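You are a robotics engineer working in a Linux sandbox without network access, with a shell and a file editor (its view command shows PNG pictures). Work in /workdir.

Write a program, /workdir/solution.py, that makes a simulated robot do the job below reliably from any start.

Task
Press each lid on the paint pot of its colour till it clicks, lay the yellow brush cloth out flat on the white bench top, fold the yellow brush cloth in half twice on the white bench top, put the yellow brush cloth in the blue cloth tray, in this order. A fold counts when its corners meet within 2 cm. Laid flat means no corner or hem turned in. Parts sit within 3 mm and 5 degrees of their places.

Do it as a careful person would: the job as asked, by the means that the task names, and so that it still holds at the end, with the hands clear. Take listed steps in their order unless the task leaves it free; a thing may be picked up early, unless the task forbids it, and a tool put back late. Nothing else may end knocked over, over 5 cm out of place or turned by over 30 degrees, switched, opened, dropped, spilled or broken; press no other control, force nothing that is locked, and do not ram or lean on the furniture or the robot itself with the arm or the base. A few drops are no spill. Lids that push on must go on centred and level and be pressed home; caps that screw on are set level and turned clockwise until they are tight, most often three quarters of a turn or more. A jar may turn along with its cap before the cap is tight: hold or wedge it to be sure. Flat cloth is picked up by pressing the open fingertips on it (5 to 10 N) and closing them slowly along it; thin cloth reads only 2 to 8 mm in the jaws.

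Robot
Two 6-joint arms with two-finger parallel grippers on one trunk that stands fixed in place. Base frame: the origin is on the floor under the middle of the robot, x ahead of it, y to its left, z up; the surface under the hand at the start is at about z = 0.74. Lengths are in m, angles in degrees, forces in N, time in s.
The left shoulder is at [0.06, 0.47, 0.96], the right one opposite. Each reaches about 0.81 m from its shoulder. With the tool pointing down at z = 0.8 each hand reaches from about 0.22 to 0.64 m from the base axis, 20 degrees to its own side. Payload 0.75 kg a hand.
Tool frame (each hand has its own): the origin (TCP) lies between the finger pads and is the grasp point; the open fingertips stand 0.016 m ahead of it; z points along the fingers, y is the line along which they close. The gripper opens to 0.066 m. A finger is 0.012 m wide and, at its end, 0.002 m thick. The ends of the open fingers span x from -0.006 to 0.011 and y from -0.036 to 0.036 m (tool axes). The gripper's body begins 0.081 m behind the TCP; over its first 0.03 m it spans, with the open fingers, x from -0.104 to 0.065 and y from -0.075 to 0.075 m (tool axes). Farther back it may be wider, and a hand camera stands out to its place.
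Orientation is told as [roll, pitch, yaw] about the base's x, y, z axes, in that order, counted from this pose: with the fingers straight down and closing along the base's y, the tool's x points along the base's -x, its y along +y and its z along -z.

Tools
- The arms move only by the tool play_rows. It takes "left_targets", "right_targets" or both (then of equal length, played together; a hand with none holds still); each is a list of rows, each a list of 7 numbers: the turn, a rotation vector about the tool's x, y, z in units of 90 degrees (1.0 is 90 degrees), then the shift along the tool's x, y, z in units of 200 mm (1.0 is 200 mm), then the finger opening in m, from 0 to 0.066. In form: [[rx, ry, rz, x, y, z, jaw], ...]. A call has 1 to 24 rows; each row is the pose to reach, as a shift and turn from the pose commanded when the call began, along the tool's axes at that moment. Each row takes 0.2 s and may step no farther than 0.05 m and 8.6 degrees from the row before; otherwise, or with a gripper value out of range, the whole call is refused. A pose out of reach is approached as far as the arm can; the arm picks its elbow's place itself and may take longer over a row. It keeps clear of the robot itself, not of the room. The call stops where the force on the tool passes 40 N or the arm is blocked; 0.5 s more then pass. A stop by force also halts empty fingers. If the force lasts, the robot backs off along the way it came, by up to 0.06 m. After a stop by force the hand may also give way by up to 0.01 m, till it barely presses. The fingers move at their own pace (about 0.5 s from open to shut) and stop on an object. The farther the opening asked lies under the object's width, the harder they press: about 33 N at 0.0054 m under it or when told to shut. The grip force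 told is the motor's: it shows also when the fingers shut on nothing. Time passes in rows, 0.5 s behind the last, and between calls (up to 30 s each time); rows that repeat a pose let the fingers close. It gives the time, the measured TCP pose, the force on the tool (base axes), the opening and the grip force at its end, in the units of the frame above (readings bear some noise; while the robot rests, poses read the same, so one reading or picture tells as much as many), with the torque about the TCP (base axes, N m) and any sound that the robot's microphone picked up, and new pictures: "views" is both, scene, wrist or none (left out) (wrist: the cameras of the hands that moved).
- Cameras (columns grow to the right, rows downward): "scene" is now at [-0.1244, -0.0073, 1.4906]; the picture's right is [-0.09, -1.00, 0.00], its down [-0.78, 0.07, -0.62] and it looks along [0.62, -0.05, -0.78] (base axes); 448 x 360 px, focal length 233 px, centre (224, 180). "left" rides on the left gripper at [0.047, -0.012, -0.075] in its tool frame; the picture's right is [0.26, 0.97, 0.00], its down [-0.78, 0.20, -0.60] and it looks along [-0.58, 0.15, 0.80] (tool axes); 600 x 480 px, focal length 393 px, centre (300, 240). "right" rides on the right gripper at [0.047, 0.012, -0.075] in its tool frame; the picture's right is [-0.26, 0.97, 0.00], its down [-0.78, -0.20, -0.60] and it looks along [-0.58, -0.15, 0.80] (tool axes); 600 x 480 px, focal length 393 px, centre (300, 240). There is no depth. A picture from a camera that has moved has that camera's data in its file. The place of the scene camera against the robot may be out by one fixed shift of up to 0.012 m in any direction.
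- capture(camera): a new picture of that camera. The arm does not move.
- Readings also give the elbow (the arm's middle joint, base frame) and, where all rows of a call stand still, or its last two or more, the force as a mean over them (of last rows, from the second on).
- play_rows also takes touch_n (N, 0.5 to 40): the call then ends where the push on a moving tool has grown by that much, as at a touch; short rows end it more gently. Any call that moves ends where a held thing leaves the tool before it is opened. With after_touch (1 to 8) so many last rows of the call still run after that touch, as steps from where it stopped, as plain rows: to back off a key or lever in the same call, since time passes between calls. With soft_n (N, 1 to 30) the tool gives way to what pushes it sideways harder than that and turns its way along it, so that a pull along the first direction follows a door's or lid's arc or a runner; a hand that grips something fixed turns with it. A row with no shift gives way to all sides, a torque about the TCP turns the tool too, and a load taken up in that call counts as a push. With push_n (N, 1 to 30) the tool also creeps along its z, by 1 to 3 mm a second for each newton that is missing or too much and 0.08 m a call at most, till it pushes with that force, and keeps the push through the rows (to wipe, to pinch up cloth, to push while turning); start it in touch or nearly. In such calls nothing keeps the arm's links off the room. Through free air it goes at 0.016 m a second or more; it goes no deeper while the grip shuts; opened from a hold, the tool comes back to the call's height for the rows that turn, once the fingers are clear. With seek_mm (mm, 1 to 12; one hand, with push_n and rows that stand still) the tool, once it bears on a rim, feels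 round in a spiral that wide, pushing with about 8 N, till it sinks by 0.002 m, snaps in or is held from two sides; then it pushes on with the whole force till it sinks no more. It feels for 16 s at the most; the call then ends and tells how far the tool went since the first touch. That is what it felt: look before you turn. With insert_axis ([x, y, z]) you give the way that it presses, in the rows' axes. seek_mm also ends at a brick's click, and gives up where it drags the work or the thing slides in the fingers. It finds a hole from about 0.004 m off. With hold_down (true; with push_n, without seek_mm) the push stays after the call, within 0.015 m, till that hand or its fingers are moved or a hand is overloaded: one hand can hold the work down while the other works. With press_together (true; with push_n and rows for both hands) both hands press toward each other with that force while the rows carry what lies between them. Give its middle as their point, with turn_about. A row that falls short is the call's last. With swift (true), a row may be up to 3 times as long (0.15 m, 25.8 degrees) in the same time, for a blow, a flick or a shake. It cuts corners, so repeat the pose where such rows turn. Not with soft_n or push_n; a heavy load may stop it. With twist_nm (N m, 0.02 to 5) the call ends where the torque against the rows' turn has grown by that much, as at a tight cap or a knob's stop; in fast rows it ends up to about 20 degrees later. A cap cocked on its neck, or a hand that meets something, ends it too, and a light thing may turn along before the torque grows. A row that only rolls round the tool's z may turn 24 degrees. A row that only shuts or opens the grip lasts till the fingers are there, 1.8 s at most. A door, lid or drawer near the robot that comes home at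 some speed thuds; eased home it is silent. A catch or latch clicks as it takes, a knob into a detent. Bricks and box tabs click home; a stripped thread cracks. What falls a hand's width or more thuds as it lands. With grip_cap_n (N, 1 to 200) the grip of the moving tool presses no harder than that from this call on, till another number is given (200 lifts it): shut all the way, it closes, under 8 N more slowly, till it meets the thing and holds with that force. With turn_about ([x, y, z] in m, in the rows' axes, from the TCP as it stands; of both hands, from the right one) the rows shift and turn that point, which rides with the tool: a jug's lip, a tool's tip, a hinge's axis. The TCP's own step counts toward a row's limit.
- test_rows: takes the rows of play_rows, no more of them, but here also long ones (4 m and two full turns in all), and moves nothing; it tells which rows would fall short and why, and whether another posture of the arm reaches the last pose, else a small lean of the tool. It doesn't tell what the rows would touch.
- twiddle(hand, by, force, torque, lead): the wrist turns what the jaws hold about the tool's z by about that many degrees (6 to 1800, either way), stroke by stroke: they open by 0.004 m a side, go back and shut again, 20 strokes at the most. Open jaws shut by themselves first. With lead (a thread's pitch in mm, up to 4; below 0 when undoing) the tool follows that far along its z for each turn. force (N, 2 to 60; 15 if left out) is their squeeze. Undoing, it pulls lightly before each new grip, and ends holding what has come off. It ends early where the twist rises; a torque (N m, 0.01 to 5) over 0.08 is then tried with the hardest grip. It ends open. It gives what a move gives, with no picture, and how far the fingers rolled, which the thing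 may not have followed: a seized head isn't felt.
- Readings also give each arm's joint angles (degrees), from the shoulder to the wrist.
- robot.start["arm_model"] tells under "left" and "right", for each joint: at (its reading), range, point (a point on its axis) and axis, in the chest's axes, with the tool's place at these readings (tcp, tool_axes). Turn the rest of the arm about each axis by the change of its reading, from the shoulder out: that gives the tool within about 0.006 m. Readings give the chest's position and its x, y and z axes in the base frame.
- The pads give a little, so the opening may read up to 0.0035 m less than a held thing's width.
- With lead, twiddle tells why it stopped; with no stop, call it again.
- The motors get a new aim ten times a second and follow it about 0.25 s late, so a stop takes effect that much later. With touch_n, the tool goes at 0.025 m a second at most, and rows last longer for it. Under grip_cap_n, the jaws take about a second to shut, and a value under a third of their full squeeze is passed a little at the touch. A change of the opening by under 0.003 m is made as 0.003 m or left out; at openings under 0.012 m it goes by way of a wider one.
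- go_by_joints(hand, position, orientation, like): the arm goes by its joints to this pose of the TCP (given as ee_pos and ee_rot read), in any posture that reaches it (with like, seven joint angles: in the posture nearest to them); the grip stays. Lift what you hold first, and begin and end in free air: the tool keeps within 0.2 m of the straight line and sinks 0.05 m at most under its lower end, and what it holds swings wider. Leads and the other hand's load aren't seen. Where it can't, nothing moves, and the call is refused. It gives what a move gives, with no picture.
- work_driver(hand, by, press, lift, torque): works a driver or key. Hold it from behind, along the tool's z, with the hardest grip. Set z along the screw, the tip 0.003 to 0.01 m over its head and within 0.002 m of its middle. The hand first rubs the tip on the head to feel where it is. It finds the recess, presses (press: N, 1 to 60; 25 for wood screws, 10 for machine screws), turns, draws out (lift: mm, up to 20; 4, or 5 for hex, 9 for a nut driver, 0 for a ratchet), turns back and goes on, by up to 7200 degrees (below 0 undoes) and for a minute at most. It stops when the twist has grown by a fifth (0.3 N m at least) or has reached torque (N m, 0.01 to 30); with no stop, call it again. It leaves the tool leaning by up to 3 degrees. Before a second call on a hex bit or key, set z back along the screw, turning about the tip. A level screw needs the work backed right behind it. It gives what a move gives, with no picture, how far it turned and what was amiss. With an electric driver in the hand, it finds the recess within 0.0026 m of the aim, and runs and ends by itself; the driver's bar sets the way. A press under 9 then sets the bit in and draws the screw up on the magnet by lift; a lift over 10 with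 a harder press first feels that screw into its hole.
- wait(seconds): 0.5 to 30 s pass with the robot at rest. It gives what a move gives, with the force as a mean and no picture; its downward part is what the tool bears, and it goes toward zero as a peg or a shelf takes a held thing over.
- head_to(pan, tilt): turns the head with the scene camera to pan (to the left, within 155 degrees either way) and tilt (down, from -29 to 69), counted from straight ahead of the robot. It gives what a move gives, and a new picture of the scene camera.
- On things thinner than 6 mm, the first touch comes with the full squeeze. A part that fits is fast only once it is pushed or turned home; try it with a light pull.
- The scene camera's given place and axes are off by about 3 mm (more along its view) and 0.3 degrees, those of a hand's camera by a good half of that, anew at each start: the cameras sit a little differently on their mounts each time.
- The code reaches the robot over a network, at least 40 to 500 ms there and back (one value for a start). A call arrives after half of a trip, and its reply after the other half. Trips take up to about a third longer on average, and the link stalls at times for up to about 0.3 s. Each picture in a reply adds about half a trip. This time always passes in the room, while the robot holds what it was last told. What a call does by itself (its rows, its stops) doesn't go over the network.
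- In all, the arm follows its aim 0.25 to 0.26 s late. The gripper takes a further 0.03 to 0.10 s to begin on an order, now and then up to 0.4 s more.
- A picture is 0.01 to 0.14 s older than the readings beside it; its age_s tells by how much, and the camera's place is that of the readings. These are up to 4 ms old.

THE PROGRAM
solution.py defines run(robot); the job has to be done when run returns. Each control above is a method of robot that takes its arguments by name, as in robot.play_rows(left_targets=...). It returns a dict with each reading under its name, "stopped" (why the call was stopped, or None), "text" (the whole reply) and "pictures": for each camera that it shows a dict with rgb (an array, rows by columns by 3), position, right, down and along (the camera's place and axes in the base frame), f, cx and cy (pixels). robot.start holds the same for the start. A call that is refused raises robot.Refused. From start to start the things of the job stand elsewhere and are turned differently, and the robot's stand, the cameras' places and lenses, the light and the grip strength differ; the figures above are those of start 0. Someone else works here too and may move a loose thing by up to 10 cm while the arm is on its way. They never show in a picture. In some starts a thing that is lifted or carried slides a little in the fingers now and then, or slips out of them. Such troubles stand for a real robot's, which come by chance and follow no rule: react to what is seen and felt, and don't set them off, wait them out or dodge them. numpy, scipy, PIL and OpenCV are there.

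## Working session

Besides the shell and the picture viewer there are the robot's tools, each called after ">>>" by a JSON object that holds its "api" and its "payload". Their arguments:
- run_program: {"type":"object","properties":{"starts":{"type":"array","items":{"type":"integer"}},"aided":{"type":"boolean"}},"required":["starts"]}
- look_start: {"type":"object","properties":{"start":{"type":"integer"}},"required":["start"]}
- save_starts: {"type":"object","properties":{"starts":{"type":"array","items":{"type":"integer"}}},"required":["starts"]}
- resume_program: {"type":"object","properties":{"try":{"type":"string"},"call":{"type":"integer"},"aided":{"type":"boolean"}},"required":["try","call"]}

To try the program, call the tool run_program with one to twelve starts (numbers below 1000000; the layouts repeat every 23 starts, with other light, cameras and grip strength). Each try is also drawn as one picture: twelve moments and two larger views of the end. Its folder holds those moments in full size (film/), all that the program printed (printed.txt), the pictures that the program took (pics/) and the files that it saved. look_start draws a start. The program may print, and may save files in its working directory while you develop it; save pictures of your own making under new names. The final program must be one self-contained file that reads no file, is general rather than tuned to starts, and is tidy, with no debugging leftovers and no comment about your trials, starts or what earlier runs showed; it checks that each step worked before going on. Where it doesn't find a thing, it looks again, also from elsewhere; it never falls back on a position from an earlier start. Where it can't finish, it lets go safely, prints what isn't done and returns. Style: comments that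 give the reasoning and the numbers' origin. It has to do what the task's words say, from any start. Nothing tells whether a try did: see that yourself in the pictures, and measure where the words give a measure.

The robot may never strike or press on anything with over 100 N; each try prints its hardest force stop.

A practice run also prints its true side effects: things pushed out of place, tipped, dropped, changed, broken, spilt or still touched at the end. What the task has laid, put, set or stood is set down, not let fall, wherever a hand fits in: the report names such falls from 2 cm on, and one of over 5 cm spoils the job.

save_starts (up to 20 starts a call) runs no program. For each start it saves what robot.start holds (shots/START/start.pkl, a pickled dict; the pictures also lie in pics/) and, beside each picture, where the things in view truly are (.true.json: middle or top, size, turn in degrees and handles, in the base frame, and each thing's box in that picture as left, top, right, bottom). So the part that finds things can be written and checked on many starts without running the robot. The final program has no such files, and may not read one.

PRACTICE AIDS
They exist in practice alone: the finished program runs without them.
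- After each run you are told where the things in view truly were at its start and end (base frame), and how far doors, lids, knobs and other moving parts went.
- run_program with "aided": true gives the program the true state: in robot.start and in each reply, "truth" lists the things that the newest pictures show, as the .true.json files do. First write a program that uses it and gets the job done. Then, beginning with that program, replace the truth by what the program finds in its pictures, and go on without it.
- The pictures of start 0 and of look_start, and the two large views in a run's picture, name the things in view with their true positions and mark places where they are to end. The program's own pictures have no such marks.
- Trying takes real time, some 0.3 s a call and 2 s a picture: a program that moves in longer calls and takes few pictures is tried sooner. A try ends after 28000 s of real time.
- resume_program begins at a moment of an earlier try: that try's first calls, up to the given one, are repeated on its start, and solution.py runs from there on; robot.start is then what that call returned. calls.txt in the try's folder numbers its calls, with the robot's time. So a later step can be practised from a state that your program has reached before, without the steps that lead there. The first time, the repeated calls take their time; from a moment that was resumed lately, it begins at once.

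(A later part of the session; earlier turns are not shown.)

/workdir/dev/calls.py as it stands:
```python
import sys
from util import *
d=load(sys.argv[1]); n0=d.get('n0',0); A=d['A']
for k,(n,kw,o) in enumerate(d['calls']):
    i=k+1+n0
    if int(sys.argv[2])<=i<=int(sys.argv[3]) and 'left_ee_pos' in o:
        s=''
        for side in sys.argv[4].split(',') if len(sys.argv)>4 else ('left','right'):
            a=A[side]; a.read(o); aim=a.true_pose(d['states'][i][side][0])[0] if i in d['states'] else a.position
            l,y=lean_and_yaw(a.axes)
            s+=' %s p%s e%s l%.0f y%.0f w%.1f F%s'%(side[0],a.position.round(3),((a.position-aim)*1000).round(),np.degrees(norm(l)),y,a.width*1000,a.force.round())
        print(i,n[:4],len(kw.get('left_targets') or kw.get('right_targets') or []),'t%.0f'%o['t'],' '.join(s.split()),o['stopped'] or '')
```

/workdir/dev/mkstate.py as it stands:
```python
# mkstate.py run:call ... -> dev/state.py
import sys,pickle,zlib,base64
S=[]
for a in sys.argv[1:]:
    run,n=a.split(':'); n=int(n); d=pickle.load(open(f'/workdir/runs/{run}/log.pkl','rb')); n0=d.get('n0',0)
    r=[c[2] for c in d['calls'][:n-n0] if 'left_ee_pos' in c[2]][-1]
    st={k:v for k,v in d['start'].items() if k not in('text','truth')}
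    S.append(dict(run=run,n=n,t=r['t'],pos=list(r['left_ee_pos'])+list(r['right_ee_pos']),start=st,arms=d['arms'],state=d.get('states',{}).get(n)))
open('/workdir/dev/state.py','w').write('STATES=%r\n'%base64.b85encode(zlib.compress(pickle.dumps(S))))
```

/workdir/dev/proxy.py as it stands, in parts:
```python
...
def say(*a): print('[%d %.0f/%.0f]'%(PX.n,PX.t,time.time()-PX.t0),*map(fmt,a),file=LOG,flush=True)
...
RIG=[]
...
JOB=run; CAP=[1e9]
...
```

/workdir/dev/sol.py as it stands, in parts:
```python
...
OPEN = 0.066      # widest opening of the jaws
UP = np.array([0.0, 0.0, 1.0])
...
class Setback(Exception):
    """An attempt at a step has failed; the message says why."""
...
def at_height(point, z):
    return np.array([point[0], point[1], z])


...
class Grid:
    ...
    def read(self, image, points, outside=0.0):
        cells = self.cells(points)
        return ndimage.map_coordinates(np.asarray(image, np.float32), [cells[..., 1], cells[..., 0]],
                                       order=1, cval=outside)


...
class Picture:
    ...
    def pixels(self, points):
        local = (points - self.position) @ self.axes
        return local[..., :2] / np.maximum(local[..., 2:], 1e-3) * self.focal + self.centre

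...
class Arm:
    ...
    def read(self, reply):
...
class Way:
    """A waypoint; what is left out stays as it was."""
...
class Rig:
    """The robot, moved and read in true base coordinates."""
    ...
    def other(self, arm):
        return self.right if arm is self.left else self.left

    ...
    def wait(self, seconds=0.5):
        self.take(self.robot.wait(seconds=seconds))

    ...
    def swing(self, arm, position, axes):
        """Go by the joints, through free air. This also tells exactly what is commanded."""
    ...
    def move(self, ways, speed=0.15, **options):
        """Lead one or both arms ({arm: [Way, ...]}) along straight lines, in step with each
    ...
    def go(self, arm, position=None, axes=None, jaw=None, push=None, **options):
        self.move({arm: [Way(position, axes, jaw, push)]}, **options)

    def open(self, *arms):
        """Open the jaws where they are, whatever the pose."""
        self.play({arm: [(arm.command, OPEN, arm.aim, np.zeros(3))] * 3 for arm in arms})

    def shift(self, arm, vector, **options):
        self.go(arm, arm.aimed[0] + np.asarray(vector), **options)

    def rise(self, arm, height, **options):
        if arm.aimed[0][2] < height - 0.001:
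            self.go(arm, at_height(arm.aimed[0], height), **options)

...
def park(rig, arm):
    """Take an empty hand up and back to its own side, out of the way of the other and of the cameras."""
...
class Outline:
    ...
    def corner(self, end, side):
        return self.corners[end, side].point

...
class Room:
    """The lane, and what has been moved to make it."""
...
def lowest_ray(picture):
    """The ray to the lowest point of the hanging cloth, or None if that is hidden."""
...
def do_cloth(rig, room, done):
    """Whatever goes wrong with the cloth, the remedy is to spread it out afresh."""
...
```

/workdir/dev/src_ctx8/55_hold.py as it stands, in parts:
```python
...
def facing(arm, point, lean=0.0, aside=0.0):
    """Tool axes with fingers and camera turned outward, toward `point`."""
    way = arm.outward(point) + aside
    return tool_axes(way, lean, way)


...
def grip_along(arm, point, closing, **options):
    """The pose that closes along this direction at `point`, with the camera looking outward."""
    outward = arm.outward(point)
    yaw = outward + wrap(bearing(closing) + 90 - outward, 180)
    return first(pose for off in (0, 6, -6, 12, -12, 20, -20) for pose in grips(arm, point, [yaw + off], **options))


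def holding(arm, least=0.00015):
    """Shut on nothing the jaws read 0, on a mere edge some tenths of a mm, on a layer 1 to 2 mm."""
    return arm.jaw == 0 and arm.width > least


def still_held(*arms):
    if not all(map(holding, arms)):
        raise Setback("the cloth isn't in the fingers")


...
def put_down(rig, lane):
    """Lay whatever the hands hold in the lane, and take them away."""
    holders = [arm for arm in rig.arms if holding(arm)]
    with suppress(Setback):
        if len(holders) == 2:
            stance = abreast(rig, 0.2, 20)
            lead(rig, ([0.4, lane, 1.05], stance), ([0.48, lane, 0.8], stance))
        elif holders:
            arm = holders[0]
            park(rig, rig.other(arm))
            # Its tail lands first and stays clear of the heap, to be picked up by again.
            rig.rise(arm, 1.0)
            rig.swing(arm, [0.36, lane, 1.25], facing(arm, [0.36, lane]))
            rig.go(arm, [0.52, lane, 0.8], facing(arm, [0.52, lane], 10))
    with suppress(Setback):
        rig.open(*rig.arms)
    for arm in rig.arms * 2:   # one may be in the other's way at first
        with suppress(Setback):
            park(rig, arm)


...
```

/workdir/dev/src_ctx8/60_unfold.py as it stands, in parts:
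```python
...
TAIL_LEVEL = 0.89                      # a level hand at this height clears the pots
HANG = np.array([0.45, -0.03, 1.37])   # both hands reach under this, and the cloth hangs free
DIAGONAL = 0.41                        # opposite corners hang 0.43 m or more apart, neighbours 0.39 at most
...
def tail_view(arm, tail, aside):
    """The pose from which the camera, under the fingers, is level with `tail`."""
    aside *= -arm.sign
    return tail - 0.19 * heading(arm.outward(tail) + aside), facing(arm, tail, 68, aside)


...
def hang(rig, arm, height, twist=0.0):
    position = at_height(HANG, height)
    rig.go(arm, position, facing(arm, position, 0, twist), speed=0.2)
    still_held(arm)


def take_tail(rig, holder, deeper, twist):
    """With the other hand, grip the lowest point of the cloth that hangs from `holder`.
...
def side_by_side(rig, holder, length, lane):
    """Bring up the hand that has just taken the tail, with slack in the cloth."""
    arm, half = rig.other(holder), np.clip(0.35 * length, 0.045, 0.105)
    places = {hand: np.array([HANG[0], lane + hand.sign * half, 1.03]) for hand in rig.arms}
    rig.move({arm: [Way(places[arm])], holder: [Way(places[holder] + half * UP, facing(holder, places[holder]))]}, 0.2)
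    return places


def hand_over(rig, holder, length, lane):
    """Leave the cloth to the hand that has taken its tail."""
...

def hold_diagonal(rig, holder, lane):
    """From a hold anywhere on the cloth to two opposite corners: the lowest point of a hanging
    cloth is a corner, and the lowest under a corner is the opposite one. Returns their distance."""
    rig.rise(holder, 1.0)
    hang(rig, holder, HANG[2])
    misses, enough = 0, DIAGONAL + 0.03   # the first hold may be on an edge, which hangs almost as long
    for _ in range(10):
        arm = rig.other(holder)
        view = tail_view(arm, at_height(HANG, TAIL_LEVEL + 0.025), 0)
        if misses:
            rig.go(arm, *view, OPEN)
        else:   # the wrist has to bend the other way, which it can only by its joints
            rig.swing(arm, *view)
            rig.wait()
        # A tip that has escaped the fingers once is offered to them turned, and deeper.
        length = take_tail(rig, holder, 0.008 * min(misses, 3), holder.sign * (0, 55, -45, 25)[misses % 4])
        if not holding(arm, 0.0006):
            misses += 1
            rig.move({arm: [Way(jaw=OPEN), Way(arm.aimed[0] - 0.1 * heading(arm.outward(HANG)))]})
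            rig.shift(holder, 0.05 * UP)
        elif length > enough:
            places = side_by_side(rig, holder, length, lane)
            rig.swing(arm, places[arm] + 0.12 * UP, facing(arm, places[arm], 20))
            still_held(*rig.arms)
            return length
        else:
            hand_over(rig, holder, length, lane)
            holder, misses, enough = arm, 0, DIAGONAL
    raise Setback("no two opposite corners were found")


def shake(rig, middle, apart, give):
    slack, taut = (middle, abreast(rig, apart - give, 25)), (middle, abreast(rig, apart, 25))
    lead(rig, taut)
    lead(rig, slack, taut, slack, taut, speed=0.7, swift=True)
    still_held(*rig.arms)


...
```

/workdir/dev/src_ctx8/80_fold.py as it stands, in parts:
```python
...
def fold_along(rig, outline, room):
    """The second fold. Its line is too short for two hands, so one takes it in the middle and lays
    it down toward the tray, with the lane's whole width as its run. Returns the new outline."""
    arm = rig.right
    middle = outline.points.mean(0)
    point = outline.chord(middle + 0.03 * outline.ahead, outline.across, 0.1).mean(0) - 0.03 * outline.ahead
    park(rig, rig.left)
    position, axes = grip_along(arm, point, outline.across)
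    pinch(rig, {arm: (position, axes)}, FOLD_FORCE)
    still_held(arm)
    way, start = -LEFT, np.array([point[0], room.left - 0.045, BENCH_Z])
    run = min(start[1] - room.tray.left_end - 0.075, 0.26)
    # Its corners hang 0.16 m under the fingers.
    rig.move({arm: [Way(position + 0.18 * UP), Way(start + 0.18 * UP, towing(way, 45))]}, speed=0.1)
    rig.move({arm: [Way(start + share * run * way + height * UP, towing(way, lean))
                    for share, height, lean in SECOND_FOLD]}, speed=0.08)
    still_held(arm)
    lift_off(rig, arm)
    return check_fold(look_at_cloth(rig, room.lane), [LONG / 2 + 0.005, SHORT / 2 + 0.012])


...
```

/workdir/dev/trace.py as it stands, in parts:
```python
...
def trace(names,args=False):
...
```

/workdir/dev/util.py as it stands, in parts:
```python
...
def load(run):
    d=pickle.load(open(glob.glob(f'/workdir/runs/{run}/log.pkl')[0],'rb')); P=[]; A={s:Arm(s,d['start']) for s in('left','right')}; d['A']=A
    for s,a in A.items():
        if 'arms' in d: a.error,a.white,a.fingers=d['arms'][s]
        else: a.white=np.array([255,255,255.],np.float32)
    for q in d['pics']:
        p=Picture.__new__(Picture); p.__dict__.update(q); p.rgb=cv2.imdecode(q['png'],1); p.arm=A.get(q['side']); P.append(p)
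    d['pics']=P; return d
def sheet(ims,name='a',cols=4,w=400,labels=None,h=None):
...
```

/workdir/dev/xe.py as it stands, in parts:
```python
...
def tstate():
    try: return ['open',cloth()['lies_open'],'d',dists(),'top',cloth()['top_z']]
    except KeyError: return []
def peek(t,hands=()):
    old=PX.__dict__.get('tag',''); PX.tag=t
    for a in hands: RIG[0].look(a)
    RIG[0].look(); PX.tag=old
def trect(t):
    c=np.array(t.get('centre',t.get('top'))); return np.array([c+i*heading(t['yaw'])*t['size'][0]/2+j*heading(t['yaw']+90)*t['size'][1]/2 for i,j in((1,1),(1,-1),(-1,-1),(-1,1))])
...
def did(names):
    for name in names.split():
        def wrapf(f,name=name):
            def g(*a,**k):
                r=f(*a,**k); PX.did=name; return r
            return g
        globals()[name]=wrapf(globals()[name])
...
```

View /workdir/runs/026_start5/film.png

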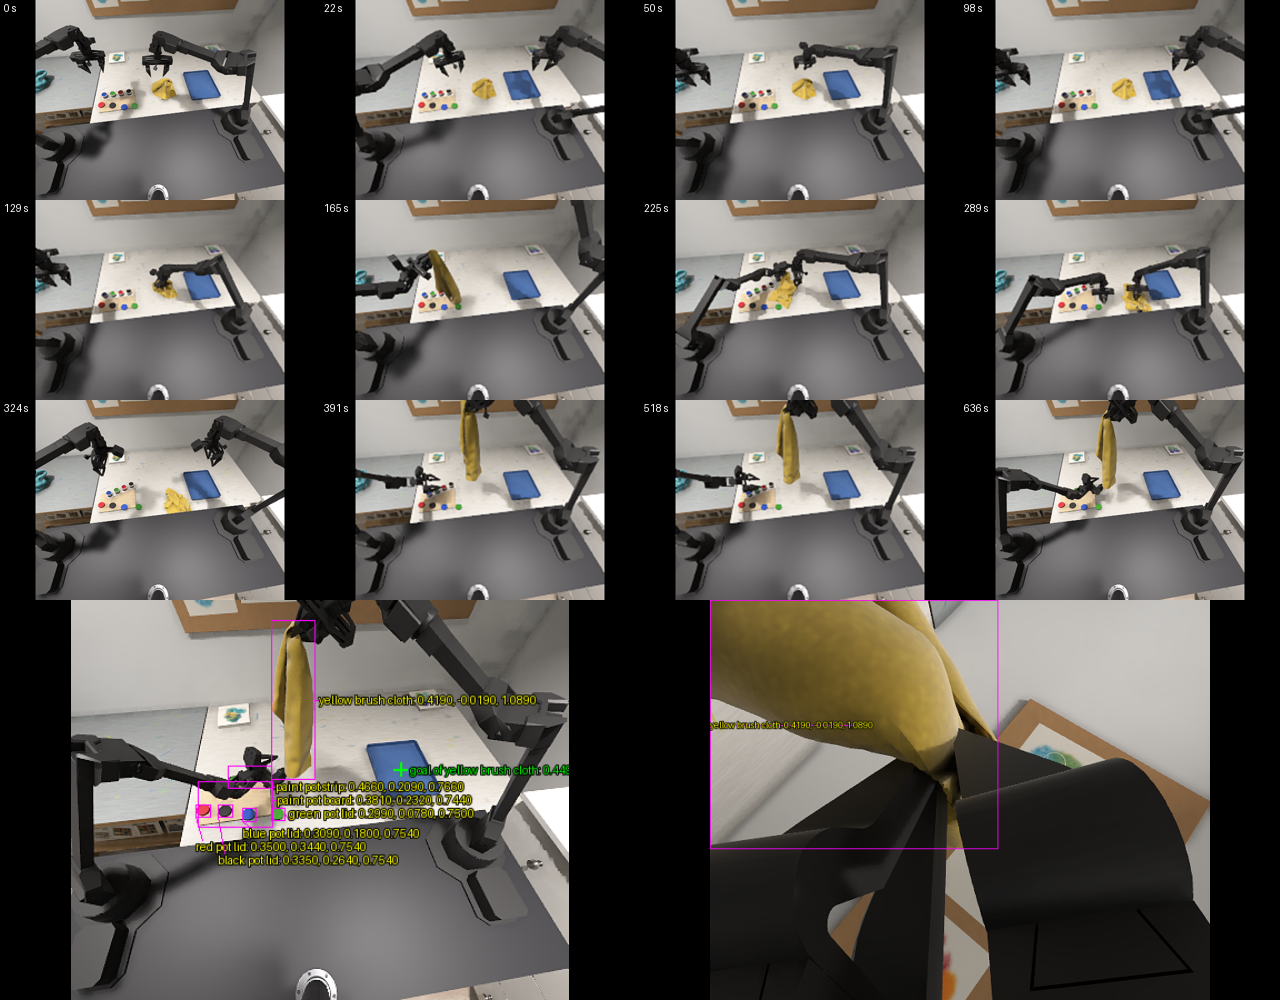

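```bash
cd /workdir/dev; cat > v7.py <<'E'
from util import *
import sys
d=load(sys.argv[1]); a,b=int(sys.argv[2]),int(sys.argv[3]); ims=[];lab=[]
for p in d['pics']:
    if a<=p.n<=b and p.tag=='tail':
        im=p.rgb.copy(); r=lowest_ray(p)
        if r is not None: cv2.circle(im,tuple(p.pixels(p.position+r).astype(int).tolist()),8,(255,0,0),2)
        t=p.truth.get('yellow brush cloth')
        if t:
            for c in np.array(t['own_corners']): cv2.circle(im,tuple(p.pixels(c).astype(int).clip(-999,9999).tolist()),5,(0,0,255),-1)
            print(p.n,sorted(t['own_corners'],key=lambda c:c[2])[:2])
        ims.append(im); lab.append(p.n)
sheet(ims[:15],'a',5,380,lab)
E
python3 v7.py 026_start5 181 245; python3 calls.py 026_start5 184 208 | cut -c1-190
```

```text
186 [[0.478, -0.031, 0.979], [0.412, -0.077, 1.016]]
189 [[0.481, -0.029, 0.892], [0.436, -0.109, 0.934]]
191 [[0.481, -0.036, 0.892], [0.431, -0.109, 0.934]]
198 [[0.49, -0.034, 0.901], [0.426, -0.109, 0.942]]
201 [[0.478, -0.019, 0.892], [0.387, -0.093, 0.936]]
203 [[0.478, -0.019, 0.892], [0.387, -0.093, 0.936]]
210 [[0.503, -0.034, 0.893], [0.398, -0.098, 0.935]]
213 [[0.48, -0.053, 0.875], [0.468, -0.104, 0.928]]
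215 [[0.48, -0.055, 0.875], [0.467, -0.104, 0.928]]
222 [[0.473, -0.047, 0.865], [0.473, -0.105, 0.92]]
225 [[0.492, -0.042, 0.885], [0.409, -0.098, 0.926]]
227 [[0.492, -0.043, 0.885], [0.408, -0.098, 0.926]]
234 [[0.496, -0.035, 0.874], [0.409, -0.1, 0.912]]
237 [[0.494, -0.043, 0.884], [0.431, -0.108, 0.925]]
239 [[0.495, -0.043, 0.884], [0.432, -0.109, 0.925]]
184 go_b 0 t383 l p[0.337 0.119 0.92 ] e[ 3. -1. 5.] l69 y-52 w65.9 F[ 0. -1. 3.] r p[ 0.45 -0.03 1.369] e[ 0. -0. -1.] l77 y49 w4.1 F[ 0. -0. -1.] 
185 wait 0 t384 l p[0.337 0.119 0.92 ] e[ 3. -1. 5.] l69 y-52 w65.9 F[ 1. -0. 2.] r p[ 0.45 -0.03 1.369] e[ 0. -0. -1.] l77 y49 w4.1 F[ 1. 0. -1.] 
187 play 15 t388 l p[0.336 0.12 0.919] e[ 3. -0. 4.] l68 y-52 w65.9 F[2. 0. 0.] r p[ 0.45 -0.031 1.284] e[ 0. -1. -1.] l59 y48 w4.1 F[-2. -3. -3.] 
188 play 9 t391 l p[0.424 0.172 0.888] e[-3. 0. -2.] l68 y-78 w65.9 F[-1. 1. -1.] r p[ 0.45 -0.031 1.284] e[ 0. -1. -1.] l59 y48 w4.1 F[-0. -1. -0.] 
190 play 10 t394 l p[0.344 0.13 0.89 ] e[-1. -1. 0.] l68 y-50 w65.9 F[ 0. -1. -0.] r p[ 0.45 -0.031 1.284] e[ 0. -1. -1.] l59 y48 w4.1 F[-0. 0. -0.] 
192 play 12 t398 l p[ 0.509 -0.069 0.873] e[-2. -2. 2.] l80 y-50 w65.9 F[-1. 0. 1.] r p[ 0.45 -0.031 1.284] e[ 0. -1. -1.] l59 y48 w4.1 F[0. 0. 1.] 
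193 play 5 t400 l p[ 0.509 -0.068 0.873] e[-2. -1. 2.] l80 y-50 w65.9 F[-0. 1. -0.] r p[ 0.45 -0.03 1.239] e[-0. 0. -2.] l59 y48 w4.1 F[-1. -2. -3.] 
194 play 3 t402 l p[ 0.509 -0.069 0.874] e[-2. -2. 3.] l80 y-50 w0.0 F[-1. 1. 0.] r p[ 0.45 -0.03 1.239] e[-0. -0. -2.] l59 y48 w4.1 F[-2. -2. -3.] 
195 play 7 t405 l p[0.45 0.011 0.87 ] e[ 0. -1. -1.] l80 y-50 w65.9 F[ 2. -2. -1.] r p[ 0.45 -0.031 1.24 ] e[-0. -1. -1.] l59 y48 w4.1 F[-1. -2. -3.] 
196 play 4 t407 l p[0.45 0.011 0.87 ] e[ 0. -1. -1.] l80 y-50 w65.9 F[ 1. -1. -0.] r p[ 0.449 -0.032 1.292] e[-1. -2. 1.] l60 y48 w4.1 F[-3. -3. -4.] 
197 play 8 t409 l p[0.336 0.12 0.914] e[ 2. 0. -1.] l68 y-52 w65.9 F[ 1. -2. -2.] r p[ 0.449 -0.032 1.292] e[-1. -2. 1.] l60 y49 w4.1 F[-1. -1. -3.] 
199 play 16 t414 l p[0.335 0.12 0.914] e[ 2. 1. -1.] l68 y-52 w65.9 F[ 1. -0. -1.] r p[ 0.45 -0.03 1.281] e[ 0. -0. 0.] l58 y-7 w4.1 F[-0. 1. -1.] 
200 play 9 t416 l p[0.429 0.176 0.89 ] e[-0. 1. -0.] l68 y-77 w65.9 F[ 0. -1. 1.] r p[ 0.45 -0.03 1.281] e[ 0. -0. 0.] l58 y-7 w4.1 F[ 0. -0. -0.] 
202 play 10 t420 l p[0.347 0.136 0.89 ] e[1. 2. 0.] l68 y-49 w65.9 F[0. 1. 1.] r p[ 0.45 -0.03 1.281] e[-0. -0. 0.] l58 y-7 w4.1 F[ 1. 0. -0.] 
204 play 10 t423 l p[ 0.503 -0.043 0.871] e[-2. 0. 0.] l80 y-49 w65.9 F[-1. 2. 1.] r p[ 0.45 -0.03 1.281] e[-0. -0. 1.] l58 y-7 w4.1 F[ 0. 0. -1.] 
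205 play 5 t425 l p[ 0.503 -0.043 0.871] e[-1. 0. 1.] l80 y-49 w65.9 F[-1. 2. 1.] r p[ 0.451 -0.029 1.227] e[ 1. 1. -2.] l58 y-7 w4.1 F[3. 3. 2.] 
206 play 3 t428 l p[ 0.505 -0.042 0.873] e[-0. 1. 2.] l80 y-49 w0.0 F[-1. 2. 1.] r p[ 0.451 -0.029 1.227] e[ 1. 1. -2.] l58 y-7 w4.1 F[2. 2. 2.] 
207 play 7 t430 l p[0.442 0.035 0.869] e[-1. -1. -1.] l80 y-49 w65.9 F[-0. -2. -1.] r p[ 0.451 -0.029 1.227] e[ 1. 1. -2.] l58 y-7 w4.1 F[3. 2. 1.] 
208 play 4 t432 l p[0.442 0.035 0.869] e[-1. -1. -1.] l80 y-49 w65.9 F[ 1. -1. -1.] r p[ 0.451 -0.029 1.279] e[1. 1. 0.] l58 y-6 w4.1 F[ 0. -1. -1.] 
```

View /workdir/dev/a.png

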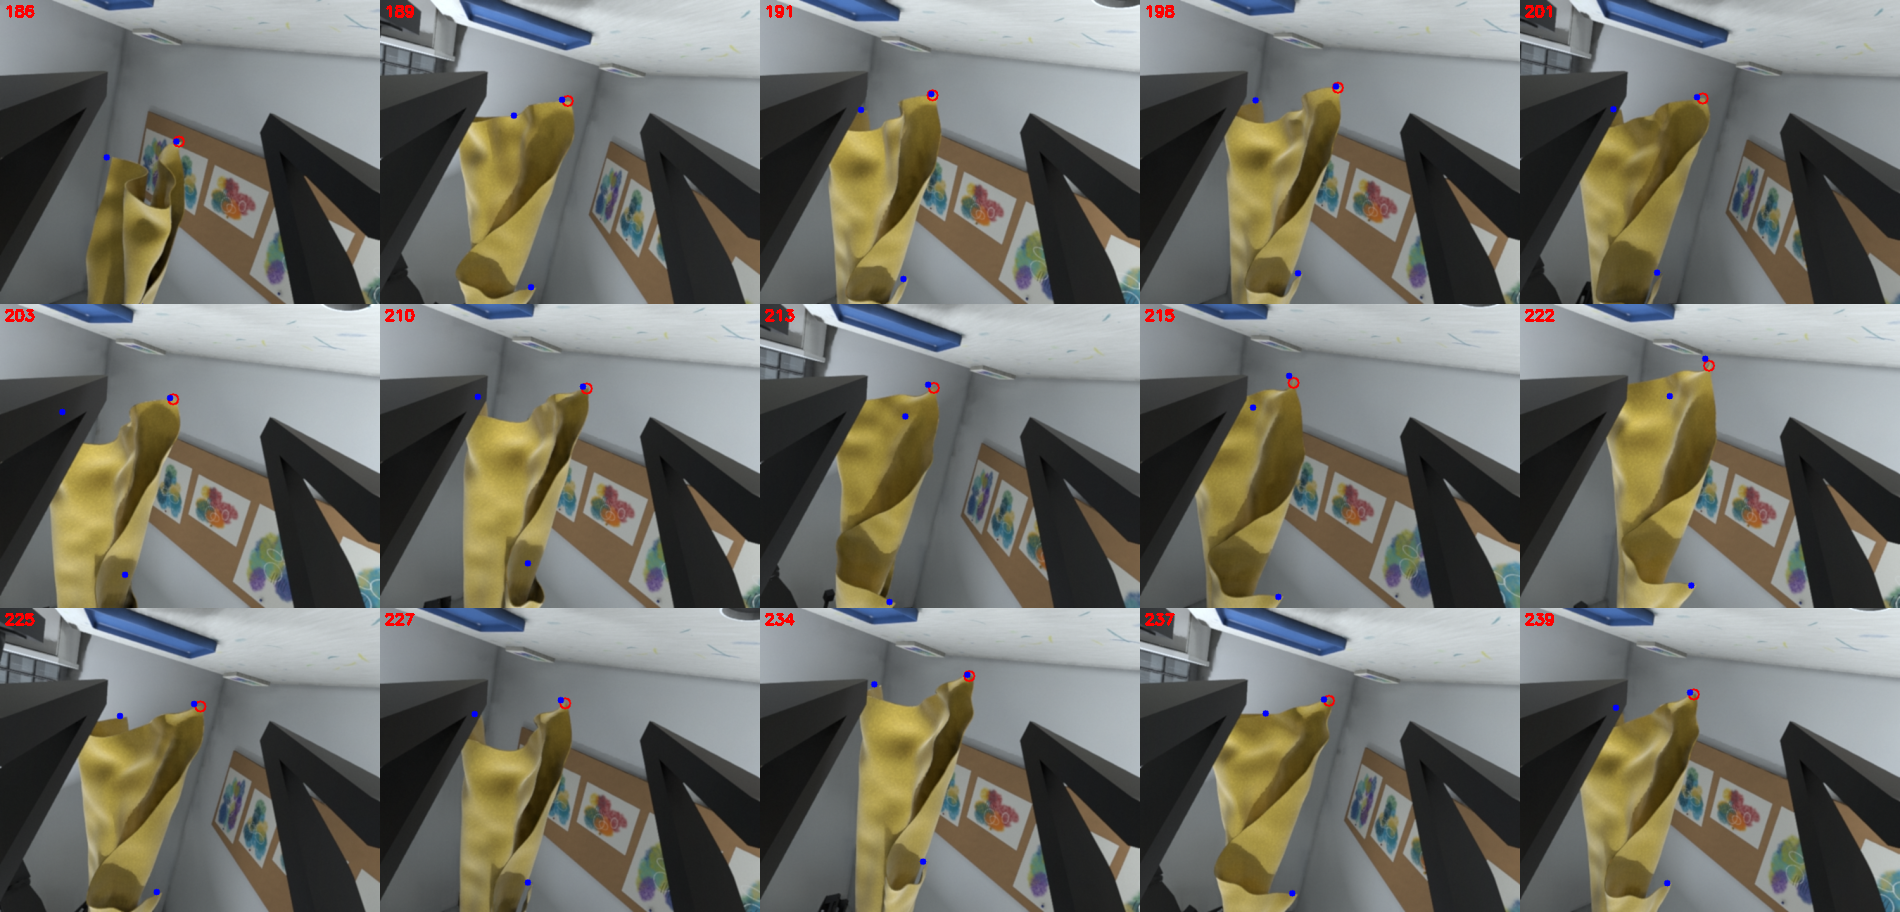

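```bash
cd /workdir; python3 - <<'E'
def sub(f,a,b):
    f='/workdir/src/'+f; s=open(f).read(); assert s.count(a)==1,(f,a,s.count(a)); open(f,'w').write(s.replace(a,b))
def between(f,a,b,new):
    f='/workdir/src/'+f; s=open(f).read(); i=s.index(a); j=s.index(b,i) if b else len(s); open(f,'w').write(s[:i]+new+s[j:])
between('60_unfold.py','def hold_diagonal','def shake(','''def hold_diagonal(rig, holder, lane):
    """From a hold anywhere on the cloth to two opposite corners: the lowest point of a hanging
    cloth is a corner, and the lowest under a corner is the opposite one. Returns their distance."""
    rig.rise(holder, 1.0)
    hang(rig, holder, HANG[2])
    # The first hold may be on an edge, from which the cloth hangs almost as long as from a corner.
    for enough in (DIAGONAL + 0.03, DIAGONAL, DIAGONAL, DIAGONAL):
        arm = rig.other(holder)
        view = tail_view(arm, at_height(HANG, TAIL_LEVEL + 0.025), 0)
        rig.swing(arm, *view)   # the wrist has to bend the other way, which it can only by its joints
        rig.wait()
        length = take_tail(rig, holder, 0.0, 0)
        if not holding(arm, 0.0006):   # offer it once more, turned and deeper
            rig.move({arm: [Way(jaw=OPEN), Way(*view)]})
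            rig.shift(holder, 0.05 * UP)
            length = take_tail(rig, holder, 0.012, 55 * holder.sign)
        if not holding(arm, 0.0006):
            rig.move({arm: [Way(jaw=OPEN), Way(*view)]})
            raise Setback("the hanging corner escapes the fingers")
        if length > enough:
            places = side_by_side(rig, holder, length, lane)
            rig.swing(arm, places[arm] + 0.12 * UP, facing(arm, places[arm], 20))
            still_held(*rig.arms)
            return length
        hand_over(rig, holder, length, lane)
        holder = arm
    raise Setback("no two opposite corners were found")


''')
sub('55_hold.py','''            rig.swing(arm, [0.36, lane, 1.25], facing(arm, [0.36, lane]))
            rig.go(arm, [0.52, lane, 0.8], facing(arm, [0.52, lane], 10))
''','''            rig.swing(arm, [0.33, lane, 1.23], facing(arm, [0.33, lane]))
            rig.go(arm, [0.52, lane + 0.02 * arm.sign, 0.79], facing(arm, [0.52, lane], 10))
''')
sub('80_fold.py','''    park(rig, rig.left)
    position, axes = grip_along(arm, point''','''    position, axes = grip_along(arm, point''')
E
cat > dev/x19.py <<'E'
_lo=lift_off
def lift_off(rig,*arms,**k):
    who=traceback.extract_stack()[-2].name
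    if who in('fold_along','put_in_tray','fold_across'): peek('laid',[rig.left] if who=='fold_along' else []); say('LAID',who,*tstate())
    _lo(rig,*arms,**k)
_mv=Rig.move
def _mv2(s,ways,*a,**k):
    who=traceback.extract_stack()[-2].name
    if who=='fold_along' and len(ways[s.right])==6:
        w=ways[s.right]
        for part in(w[:1],w[1:3]): _mv(s,{s.right:part},*a,**k); peek('f2',[s.left])
        return _mv(s,{s.right:w[3:]},*a,**k)
    _mv(s,ways,*a,**k)
Rig.move=_mv2
ROOM=[]; _ri=Room.__init__
def _ri2(s,*a):
    _ri(s,*a); ROOM.append(s); peek('room'); say('ROOM board %.3f strip %.3f'%(s.board,s.strip_end),'true',*['%.3f'%trect(PX.truth[n])[:,1].min() for n in('paint pot board','paint pot strip')])
Room.__init__=_ri2
_ss=Room.slide_strip
def _ss2(s,rig,shift):
    PX.tag='slide'; _ss(s,rig,shift); peek('slid'); t=PX.truth['paint pot strip']; say('SLID',shift,s.strip_shift,'true',t['centre'],t['yaw'],t['tilt'])
Room.slide_strip=_ss2
trace('survey lids_and_pots measure_lid grip_lid set_lid lid_on_pot close_pot uncover_pots calibrate')
did('fold_across fold_along')
def main(robot):
    global SECOND_FOLD
    CAP[0]=3900
    try: JOB(robot); say('JOB END')
    except Exception: say(traceback.format_exc())
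    rig=RIG[0]; peek('end'); say('FINAL',*tstate())
    SECOND_FOLD=[(0,.15,15),(.15,.11,20),(.5,.085,25),(.77,.055,28),(.93,.028,28),(1,.012,28)]
    while ROOM and time.time()-PX.t0<2700:
        say('EXTRA')
        try: put_down(rig,ROOM[0].lane); do_cloth(rig,ROOM[0],['x']); say('EXTRA DONE')
        except Exception: say(traceback.format_exc())
E
./build.sh dev/trace.py dev/xe.py dev/x19.py; cd dev; python3 t3.py 3 & python3 t3.py 20; wait; grep -n "extract_stack()\[-2\]" xe.py x19.py | cut -c1-90
```

```text
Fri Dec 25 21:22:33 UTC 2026
3
   lane -0.094 left 0.009
   strip
   [-0.001  0.01   0.   ]
   push 0.023
   iron-8 p24 g0.095 b0.771
   iron-8 p24 g0.093 b0.771
   iron0 p31 g0.069 b0.781
   iron0 p31 g0.069 b0.781
   iron8 p24 g0.071 b0.771
   iron8 p24 g0.070 b0.771
20 lane -0.002 left 0.170 strip [0. 0. 0.] unfold[0.14, 0.33, 0.45] p23 g0.042 b0.789
xe.py:16:    old=PX.__dict__.get('tag',''); fr=traceback.extract_stack()[-2]; PX.tag=fr.na
xe.py:20:    who=traceback.extract_stack()[-2].name
x19.py:3:    who=traceback.extract_stack()[-2].name
x19.py:8:    who=traceback.extract_stack()[-2].name
```

```bash
cd /workdir; cat > dev/undef.py <<'E'
import sys,builtins,symtable,ast,re
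src=open(sys.argv[1]).read(); top=symtable.symtable(src,'x','exec')
G={s.get_name() for s in top.get_symbols() if s.is_assigned() or s.is_imported() or s.is_namespace()}|set(dir(builtins)); used=set()
def walk(t):
    for s in t.get_symbols():
        if s.is_referenced() and (s.is_global() or t is top):
            used.add(s.get_name())
            if s.get_name() not in G: print('undefined',s.get_name(),'in',t.get_name())
    for c in t.get_children(): walk(c)
walk(top); print('unused:',sorted(G-set(dir(builtins))-used))
print('long lines:',[i+1 for i,l in enumerate(src.split('\n')) if len(l)>120])
E
python3 dev/undef.py dev/sol.py; python3 dev/undef.py solution.py | grep undefined
```

```text
unused: ['run']
long lines: [314, 875, 1471, 1817]
```

>>> {"api": "run_program", "payload": {"starts": [21,3,10,13,8,4,20,17,19,7,1,16], "aided": true}}

```text
start 21: the program did not end by itself; ended at 279 s after 176 calls; force stops 0; side effects: none; picture: runs/027_start21/film.png
truly, at the start (base frame, m): paint pot strip middle [0.42, 0.118, 0.766], turned 83.0 degrees; blue pot lid middle [0.431, 0.328, 0.754], turned -69.0 degrees; green pot lid middle [0.308, 0.106, 0.753], turned -52.0 degrees; red pot lid middle [0.338, 0.377, 0.753], turned -139.0 degrees; black pot lid middle [0.292, 0.184, 0.754], turned -136.0 degrees; yellow brush cloth middle [0.424, -0.041, 0.767], its own corners [[0.351, -0.117, 0.741], [0.433, -0.052, 0.741], [0.479, 0.052, 0.741], [0.357, -0.09, 0.745]], 18% lying open; white bench top top [0.6, -0.23, 0.74], turned -90.0 degrees; cloth tray top [0.454, -0.452, 0.744], turned -70.0 degrees; paint pot board middle [0.367, 0.242, 0.744], turned -89.0 degrees
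truly, at the end (base frame, m): paint pot strip middle [0.417, 0.121, 0.766], turned 83.0 degrees; blue pot lid middle [0.43, 0.328, 0.754], turned -69.0 degrees; green pot lid middle [0.413, 0.092, 0.781], turned -55.0 degrees; red pot lid middle [0.421, 0.151, 0.781], turned -139.0 degrees; black pot lid middle [0.292, 0.185, 0.754], turned -136.0 degrees; yellow brush cloth middle [0.417, -0.107, 0.757], its own corners [[0.346, -0.194, 0.743], [0.431, -0.113, 0.741], [0.454, 0.012, 0.742], [0.339, -0.163, 0.746]], 20% lying open; white bench top top [0.6, -0.23, 0.74], turned -90.0 degrees; cloth tray top [0.454, -0.452, 0.744], turned -70.0 degrees; paint pot board middle [0.367, 0.243, 0.744], turned -89.0 degrees; blue cloth tray middle [0.454, -0.452, 0.752], turned -70.0 degrees

start 3: the simulator could not run this start; take another

start 10: the simulator could not run this start; take another

start 13: the program ran to its end; ended at 1456 s after 612 calls; force stops 0; side effects: brush cloth is still touched; picture: runs/027_start13/film.png
truly, at the start (base frame, m): paint pot strip middle [0.458, 0.142, 0.766], turned 82.0 degrees; blue pot lid middle [0.448, 0.319, 0.754], turned 72.0 degrees; green pot lid middle [0.354, 0.109, 0.754], turned 49.0 degrees; red pot lid middle [0.357, 0.326, 0.754], turned 82.0 degrees; black pot lid middle [0.388, 0.254, 0.754], turned -23.0 degrees; yellow brush cloth middle [0.457, -0.088, 0.762], its own corners [[0.377, -0.17, 0.745], [0.474, -0.104, 0.741], [0.532, -0.009, 0.741], [0.395, -0.103, 0.761]], 24% lying open; white bench top top [0.6, -0.23, 0.74], turned -90.0 degrees; cloth tray top [0.452, -0.467, 0.744], turned -64.0 degrees; paint pot board middle [0.387, 0.219, 0.744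], turned -98.0 degrees
truly, at the end (base frame, m): paint pot strip middle [0.442, 0.188, 0.766], turned 83.0 degrees; blue pot lid middle [0.431, 0.098, 0.781], turned 74.0 degrees; green pot lid middle [0.438, 0.158, 0.781], turned 51.0 degrees; red pot lid middle [0.445, 0.218, 0.781], turned 83.0 degrees; black pot lid middle [0.452, 0.277, 0.781], turned -21.0 degrees; yellow brush cloth middle [0.381, -0.148, 0.758], its own corners [[0.451, -0.087, 0.747], [0.465, -0.032, 0.741], [0.388, -0.277, 0.741], [0.405, -0.125, 0.752]], 24% lying open; white bench top top [0.6, -0.23, 0.74], turned -90.0 degrees; cloth tray top [0.452, -0.467, 0.744], turned -64.0 degrees; blue cloth tray middle [0.452, -0.467, 0.752], turned -64.0 degrees; paint pot board middle [0.387, 0.22, 0.744], turned -98.0 degrees
dev time cap

start 8: the simulator could not run this start; take another

start 4: the simulator could not run this start; take another

start 20: the program ran to its end; ended at 1409 s after 660 calls; force stops 0; side effects: cloth tray was pushed out of place; brush cloth is still touched; picture: runs/027_start20/film.png
truly, at the start (base frame, m): paint pot strip middle [0.379, 0.308, 0.766], turned -95.0 degrees; blue pot lid middle [0.276, 0.267, 0.754], turned 92.0 degrees; green pot lid middle [0.295, 0.175, 0.754], turned -132.0 degrees; red pot lid middle [0.27, 0.403, 0.754], turned 92.0 degrees; black pot lid middle [0.273, 0.335, 0.754], turned 92.0 degrees; yellow brush cloth middle [0.465, -0.072, 0.763], its own corners [[0.388, -0.149, 0.744], [0.477, -0.088, 0.741], [0.536, -0.01, 0.741], [0.366, -0.066, 0.741]], 21% lying open; white bench top top [0.6, -0.18, 0.74], turned -90.0 degrees; cloth tray top [0.447, -0.302, 0.744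], turned -85.0 degrees; paint pot board middle [0.319, 0.303, 0.744], turned -88.0 degrees; blue cloth tray middle [0.447, -0.302, 0.752], turned -85.0 degrees
truly, at the end (base frame, m): paint pot strip middle [0.377, 0.308, 0.766], turned -95.0 degrees; blue pot lid middle [0.385, 0.398, 0.781], turned 84.0 degrees; green pot lid middle [0.38, 0.338, 0.781], turned -131.0 degrees; red pot lid middle [0.374, 0.278, 0.781], turned 83.0 degrees; black pot lid middle [0.369, 0.218, 0.781], turned 73.0 degrees; yellow brush cloth middle [0.435, -0.054, 0.76], its own corners [[0.462, -0.041, 0.741], [0.304, -0.109, 0.753], [0.433, -0.082, 0.741], [0.55, -0.038, 0.741]], 22% lying open; white bench top top [0.6, -0.18, 0.74], turned -90.0 degrees; cloth tray top [0.726, -0.324, 0.744], turned -103.0 degrees; paint pot board middle [0.319, 0.303, 0.744], turned -88.0 degrees; blue cloth tray middle [0.726, -0.324, 0.752], turned -103.0 degrees
dev time cap

start 17: the simulator could not run this start; take another

start 19: the program ran to its end; ended at 1459 s after 628 calls; force stops 0; side effects: none; picture: runs/027_start19/film.png
truly, at the start (base frame, m): paint pot strip middle [0.403, 0.17, 0.766], turned -93.0 degrees; blue pot lid middle [0.292, 0.215, 0.754], turned 84.0 degrees; green pot lid middle [0.335, 0.286, 0.754], turned -126.0 degrees; red pot lid middle [0.284, 0.369, 0.754], turned 174.0 degrees; black pot lid middle [0.402, 0.365, 0.754], turned 13.0 degrees; yellow brush cloth middle [0.457, -0.088, 0.762], its own corners [[0.377, -0.17, 0.745], [0.474, -0.104, 0.741], [0.532, -0.009, 0.741], [0.395, -0.103, 0.761]], 24% lying open; white bench top top [0.6, -0.23, 0.74], turned -90.0 degrees; cloth tray top [0.448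, -0.418, 0.744], turned -80.0 degrees; paint pot board middle [0.341, 0.244, 0.744], turned -96.0 degrees
truly, at the end (base frame, m): paint pot strip middle [0.39, 0.228, 0.766], turned -93.0 degrees; blue pot lid middle [0.394, 0.318, 0.781], turned 85.0 degrees; green pot lid middle [0.392, 0.258, 0.782], turned -147.0 degrees; red pot lid middle [0.389, 0.198, 0.781], turned 168.0 degrees; black pot lid middle [0.386, 0.138, 0.781], turned 12.0 degrees; yellow brush cloth middle [0.387, -0.11, 0.754], its own corners [[0.494, 0.017, 0.741], [0.467, -0.098, 0.762], [0.457, -0.065, 0.75], [0.381, -0.217, 0.741]], 27% lying open; white bench top top [0.6, -0.23, 0.74], turned -90.0 degrees; cloth tray top [0.448, -0.418, 0.744], turned -80.0 degrees; blue cloth tray middle [0.448, -0.418, 0.752], turned -80.0 degrees; paint pot board middle [0.34, 0.245, 0.744], turned -96.0 degrees
dev time cap

start 7: the program ran to its end; ended at 1238 s after 583 calls; force stops 0; side effects: none; picture: runs/027_start7/film.png
truly, at the start (base frame, m): paint pot strip middle [0.406, 0.18, 0.766], turned -93.0 degrees; blue pot lid middle [0.326, 0.206, 0.754], turned 92.0 degrees; green pot lid middle [0.283, 0.126, 0.752], turned 18.0 degrees; red pot lid middle [0.306, 0.337, 0.754], turned -83.0 degrees; black pot lid middle [0.323, 0.274, 0.754], turned 92.0 degrees; yellow brush cloth middle [0.489, -0.066, 0.762], its own corners [[0.415, -0.153, 0.747], [0.505, -0.1, 0.741], [0.572, 0.009, 0.741], [0.402, -0.119, 0.748]], 25% lying open; white bench top top [0.6, -0.23, 0.74], turned -90.0 degrees; cloth tray top [0.453, -0.508, 0.744], turned -111.0 degrees; paint pot board middle [0.37, 0.241, 0.744], turned -88.0 degrees
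truly, at the end (base frame, m): paint pot strip middle [0.402, 0.197, 0.766], turned -89.0 degrees; blue pot lid middle [0.399, 0.287, 0.781], turned 96.0 degrees; green pot lid middle [0.401, 0.227, 0.781], turned 78.0 degrees; red pot lid middle [0.402, 0.167, 0.781], turned -80.0 degrees; black pot lid middle [0.404, 0.107, 0.781], turned 96.0 degrees; yellow brush cloth middle [0.454, -0.493, 0.75], its own corners [[0.551, -0.474, 0.76], [0.561, -0.451, 0.753], [0.567, -0.457, 0.752], [0.572, -0.456, 0.745]], 27% lying open; white bench top top [0.6, -0.23, 0.74], turned -90.0 degrees; cloth tray top [0.453, -0.508, 0.744], turned -111.0 degrees; blue cloth tray middle [0.453, -0.508, 0.752], turned -111.0 degrees; paint pot board middle [0.37, 0.24, 0.744], turned -88.0 degrees

start 1: the program ran to its end; ended at 1400 s after 591 calls; force stops 0; side effects: brush cloth is still touched; picture: runs/027_start1/film.png
truly, at the start (base frame, m): paint pot strip middle [0.415, 0.245, 0.766], turned -88.0 degrees; blue pot lid middle [0.326, 0.188, 0.754], turned 130.0 degrees; green pot lid middle [0.283, 0.111, 0.751], turned -8.0 degrees; red pot lid middle [0.313, 0.384, 0.751], turned 33.0 degrees; black pot lid middle [0.302, 0.278, 0.754], turned 169.0 degrees; yellow brush cloth middle [0.441, -0.131, 0.762], its own corners [[0.371, -0.217, 0.745], [0.437, -0.145, 0.741], [0.508, -0.043, 0.741], [0.352, -0.172, 0.753]], 21% lying open; white bench top top [0.6, -0.23, 0.74], turned -90.0 degrees; cloth tray top [0.461, -0.383, 0.744], turned -103.0 degrees; paint pot board middle [0.37, 0.243, 0.744], turned -88.0 degrees; blue cloth tray middle [0.461, -0.383, 0.752], turned -103.0 degrees
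truly, at the end (base frame, m): paint pot strip middle [0.415, 0.246, 0.766], turned -88.0 degrees; blue pot lid middle [0.412, 0.336, 0.781], turned 133.0 degrees; green pot lid middle [0.414, 0.276, 0.781], turned -17.0 degrees; red pot lid middle [0.416, 0.216, 0.781], turned 35.0 degrees; black pot lid middle [0.418, 0.156, 0.781], turned 169.0 degrees; yellow brush cloth middle [0.608, -0.075, 0.891], its own corners [[0.634, 0.063, 0.784], [0.602, 0.062, 0.785], [0.612, -0.221, 0.808], [0.638, -0.213, 0.818]], 10% lying open; white bench top top [0.6, -0.23, 0.74], turned -90.0 degrees; cloth tray top [0.461, -0.383, 0.744], turned -103.0 degrees; blue cloth tray middle [0.461, -0.383, 0.752], turned -103.0 degrees; paint pot board middle [0.37, 0.243, 0.744], turned -88.0 degrees; small green canvas middle [0.891, 0.27, 0.748], turned -176.0 degrees
dev time cap

start 16: the simulator could not run this start; take another
```

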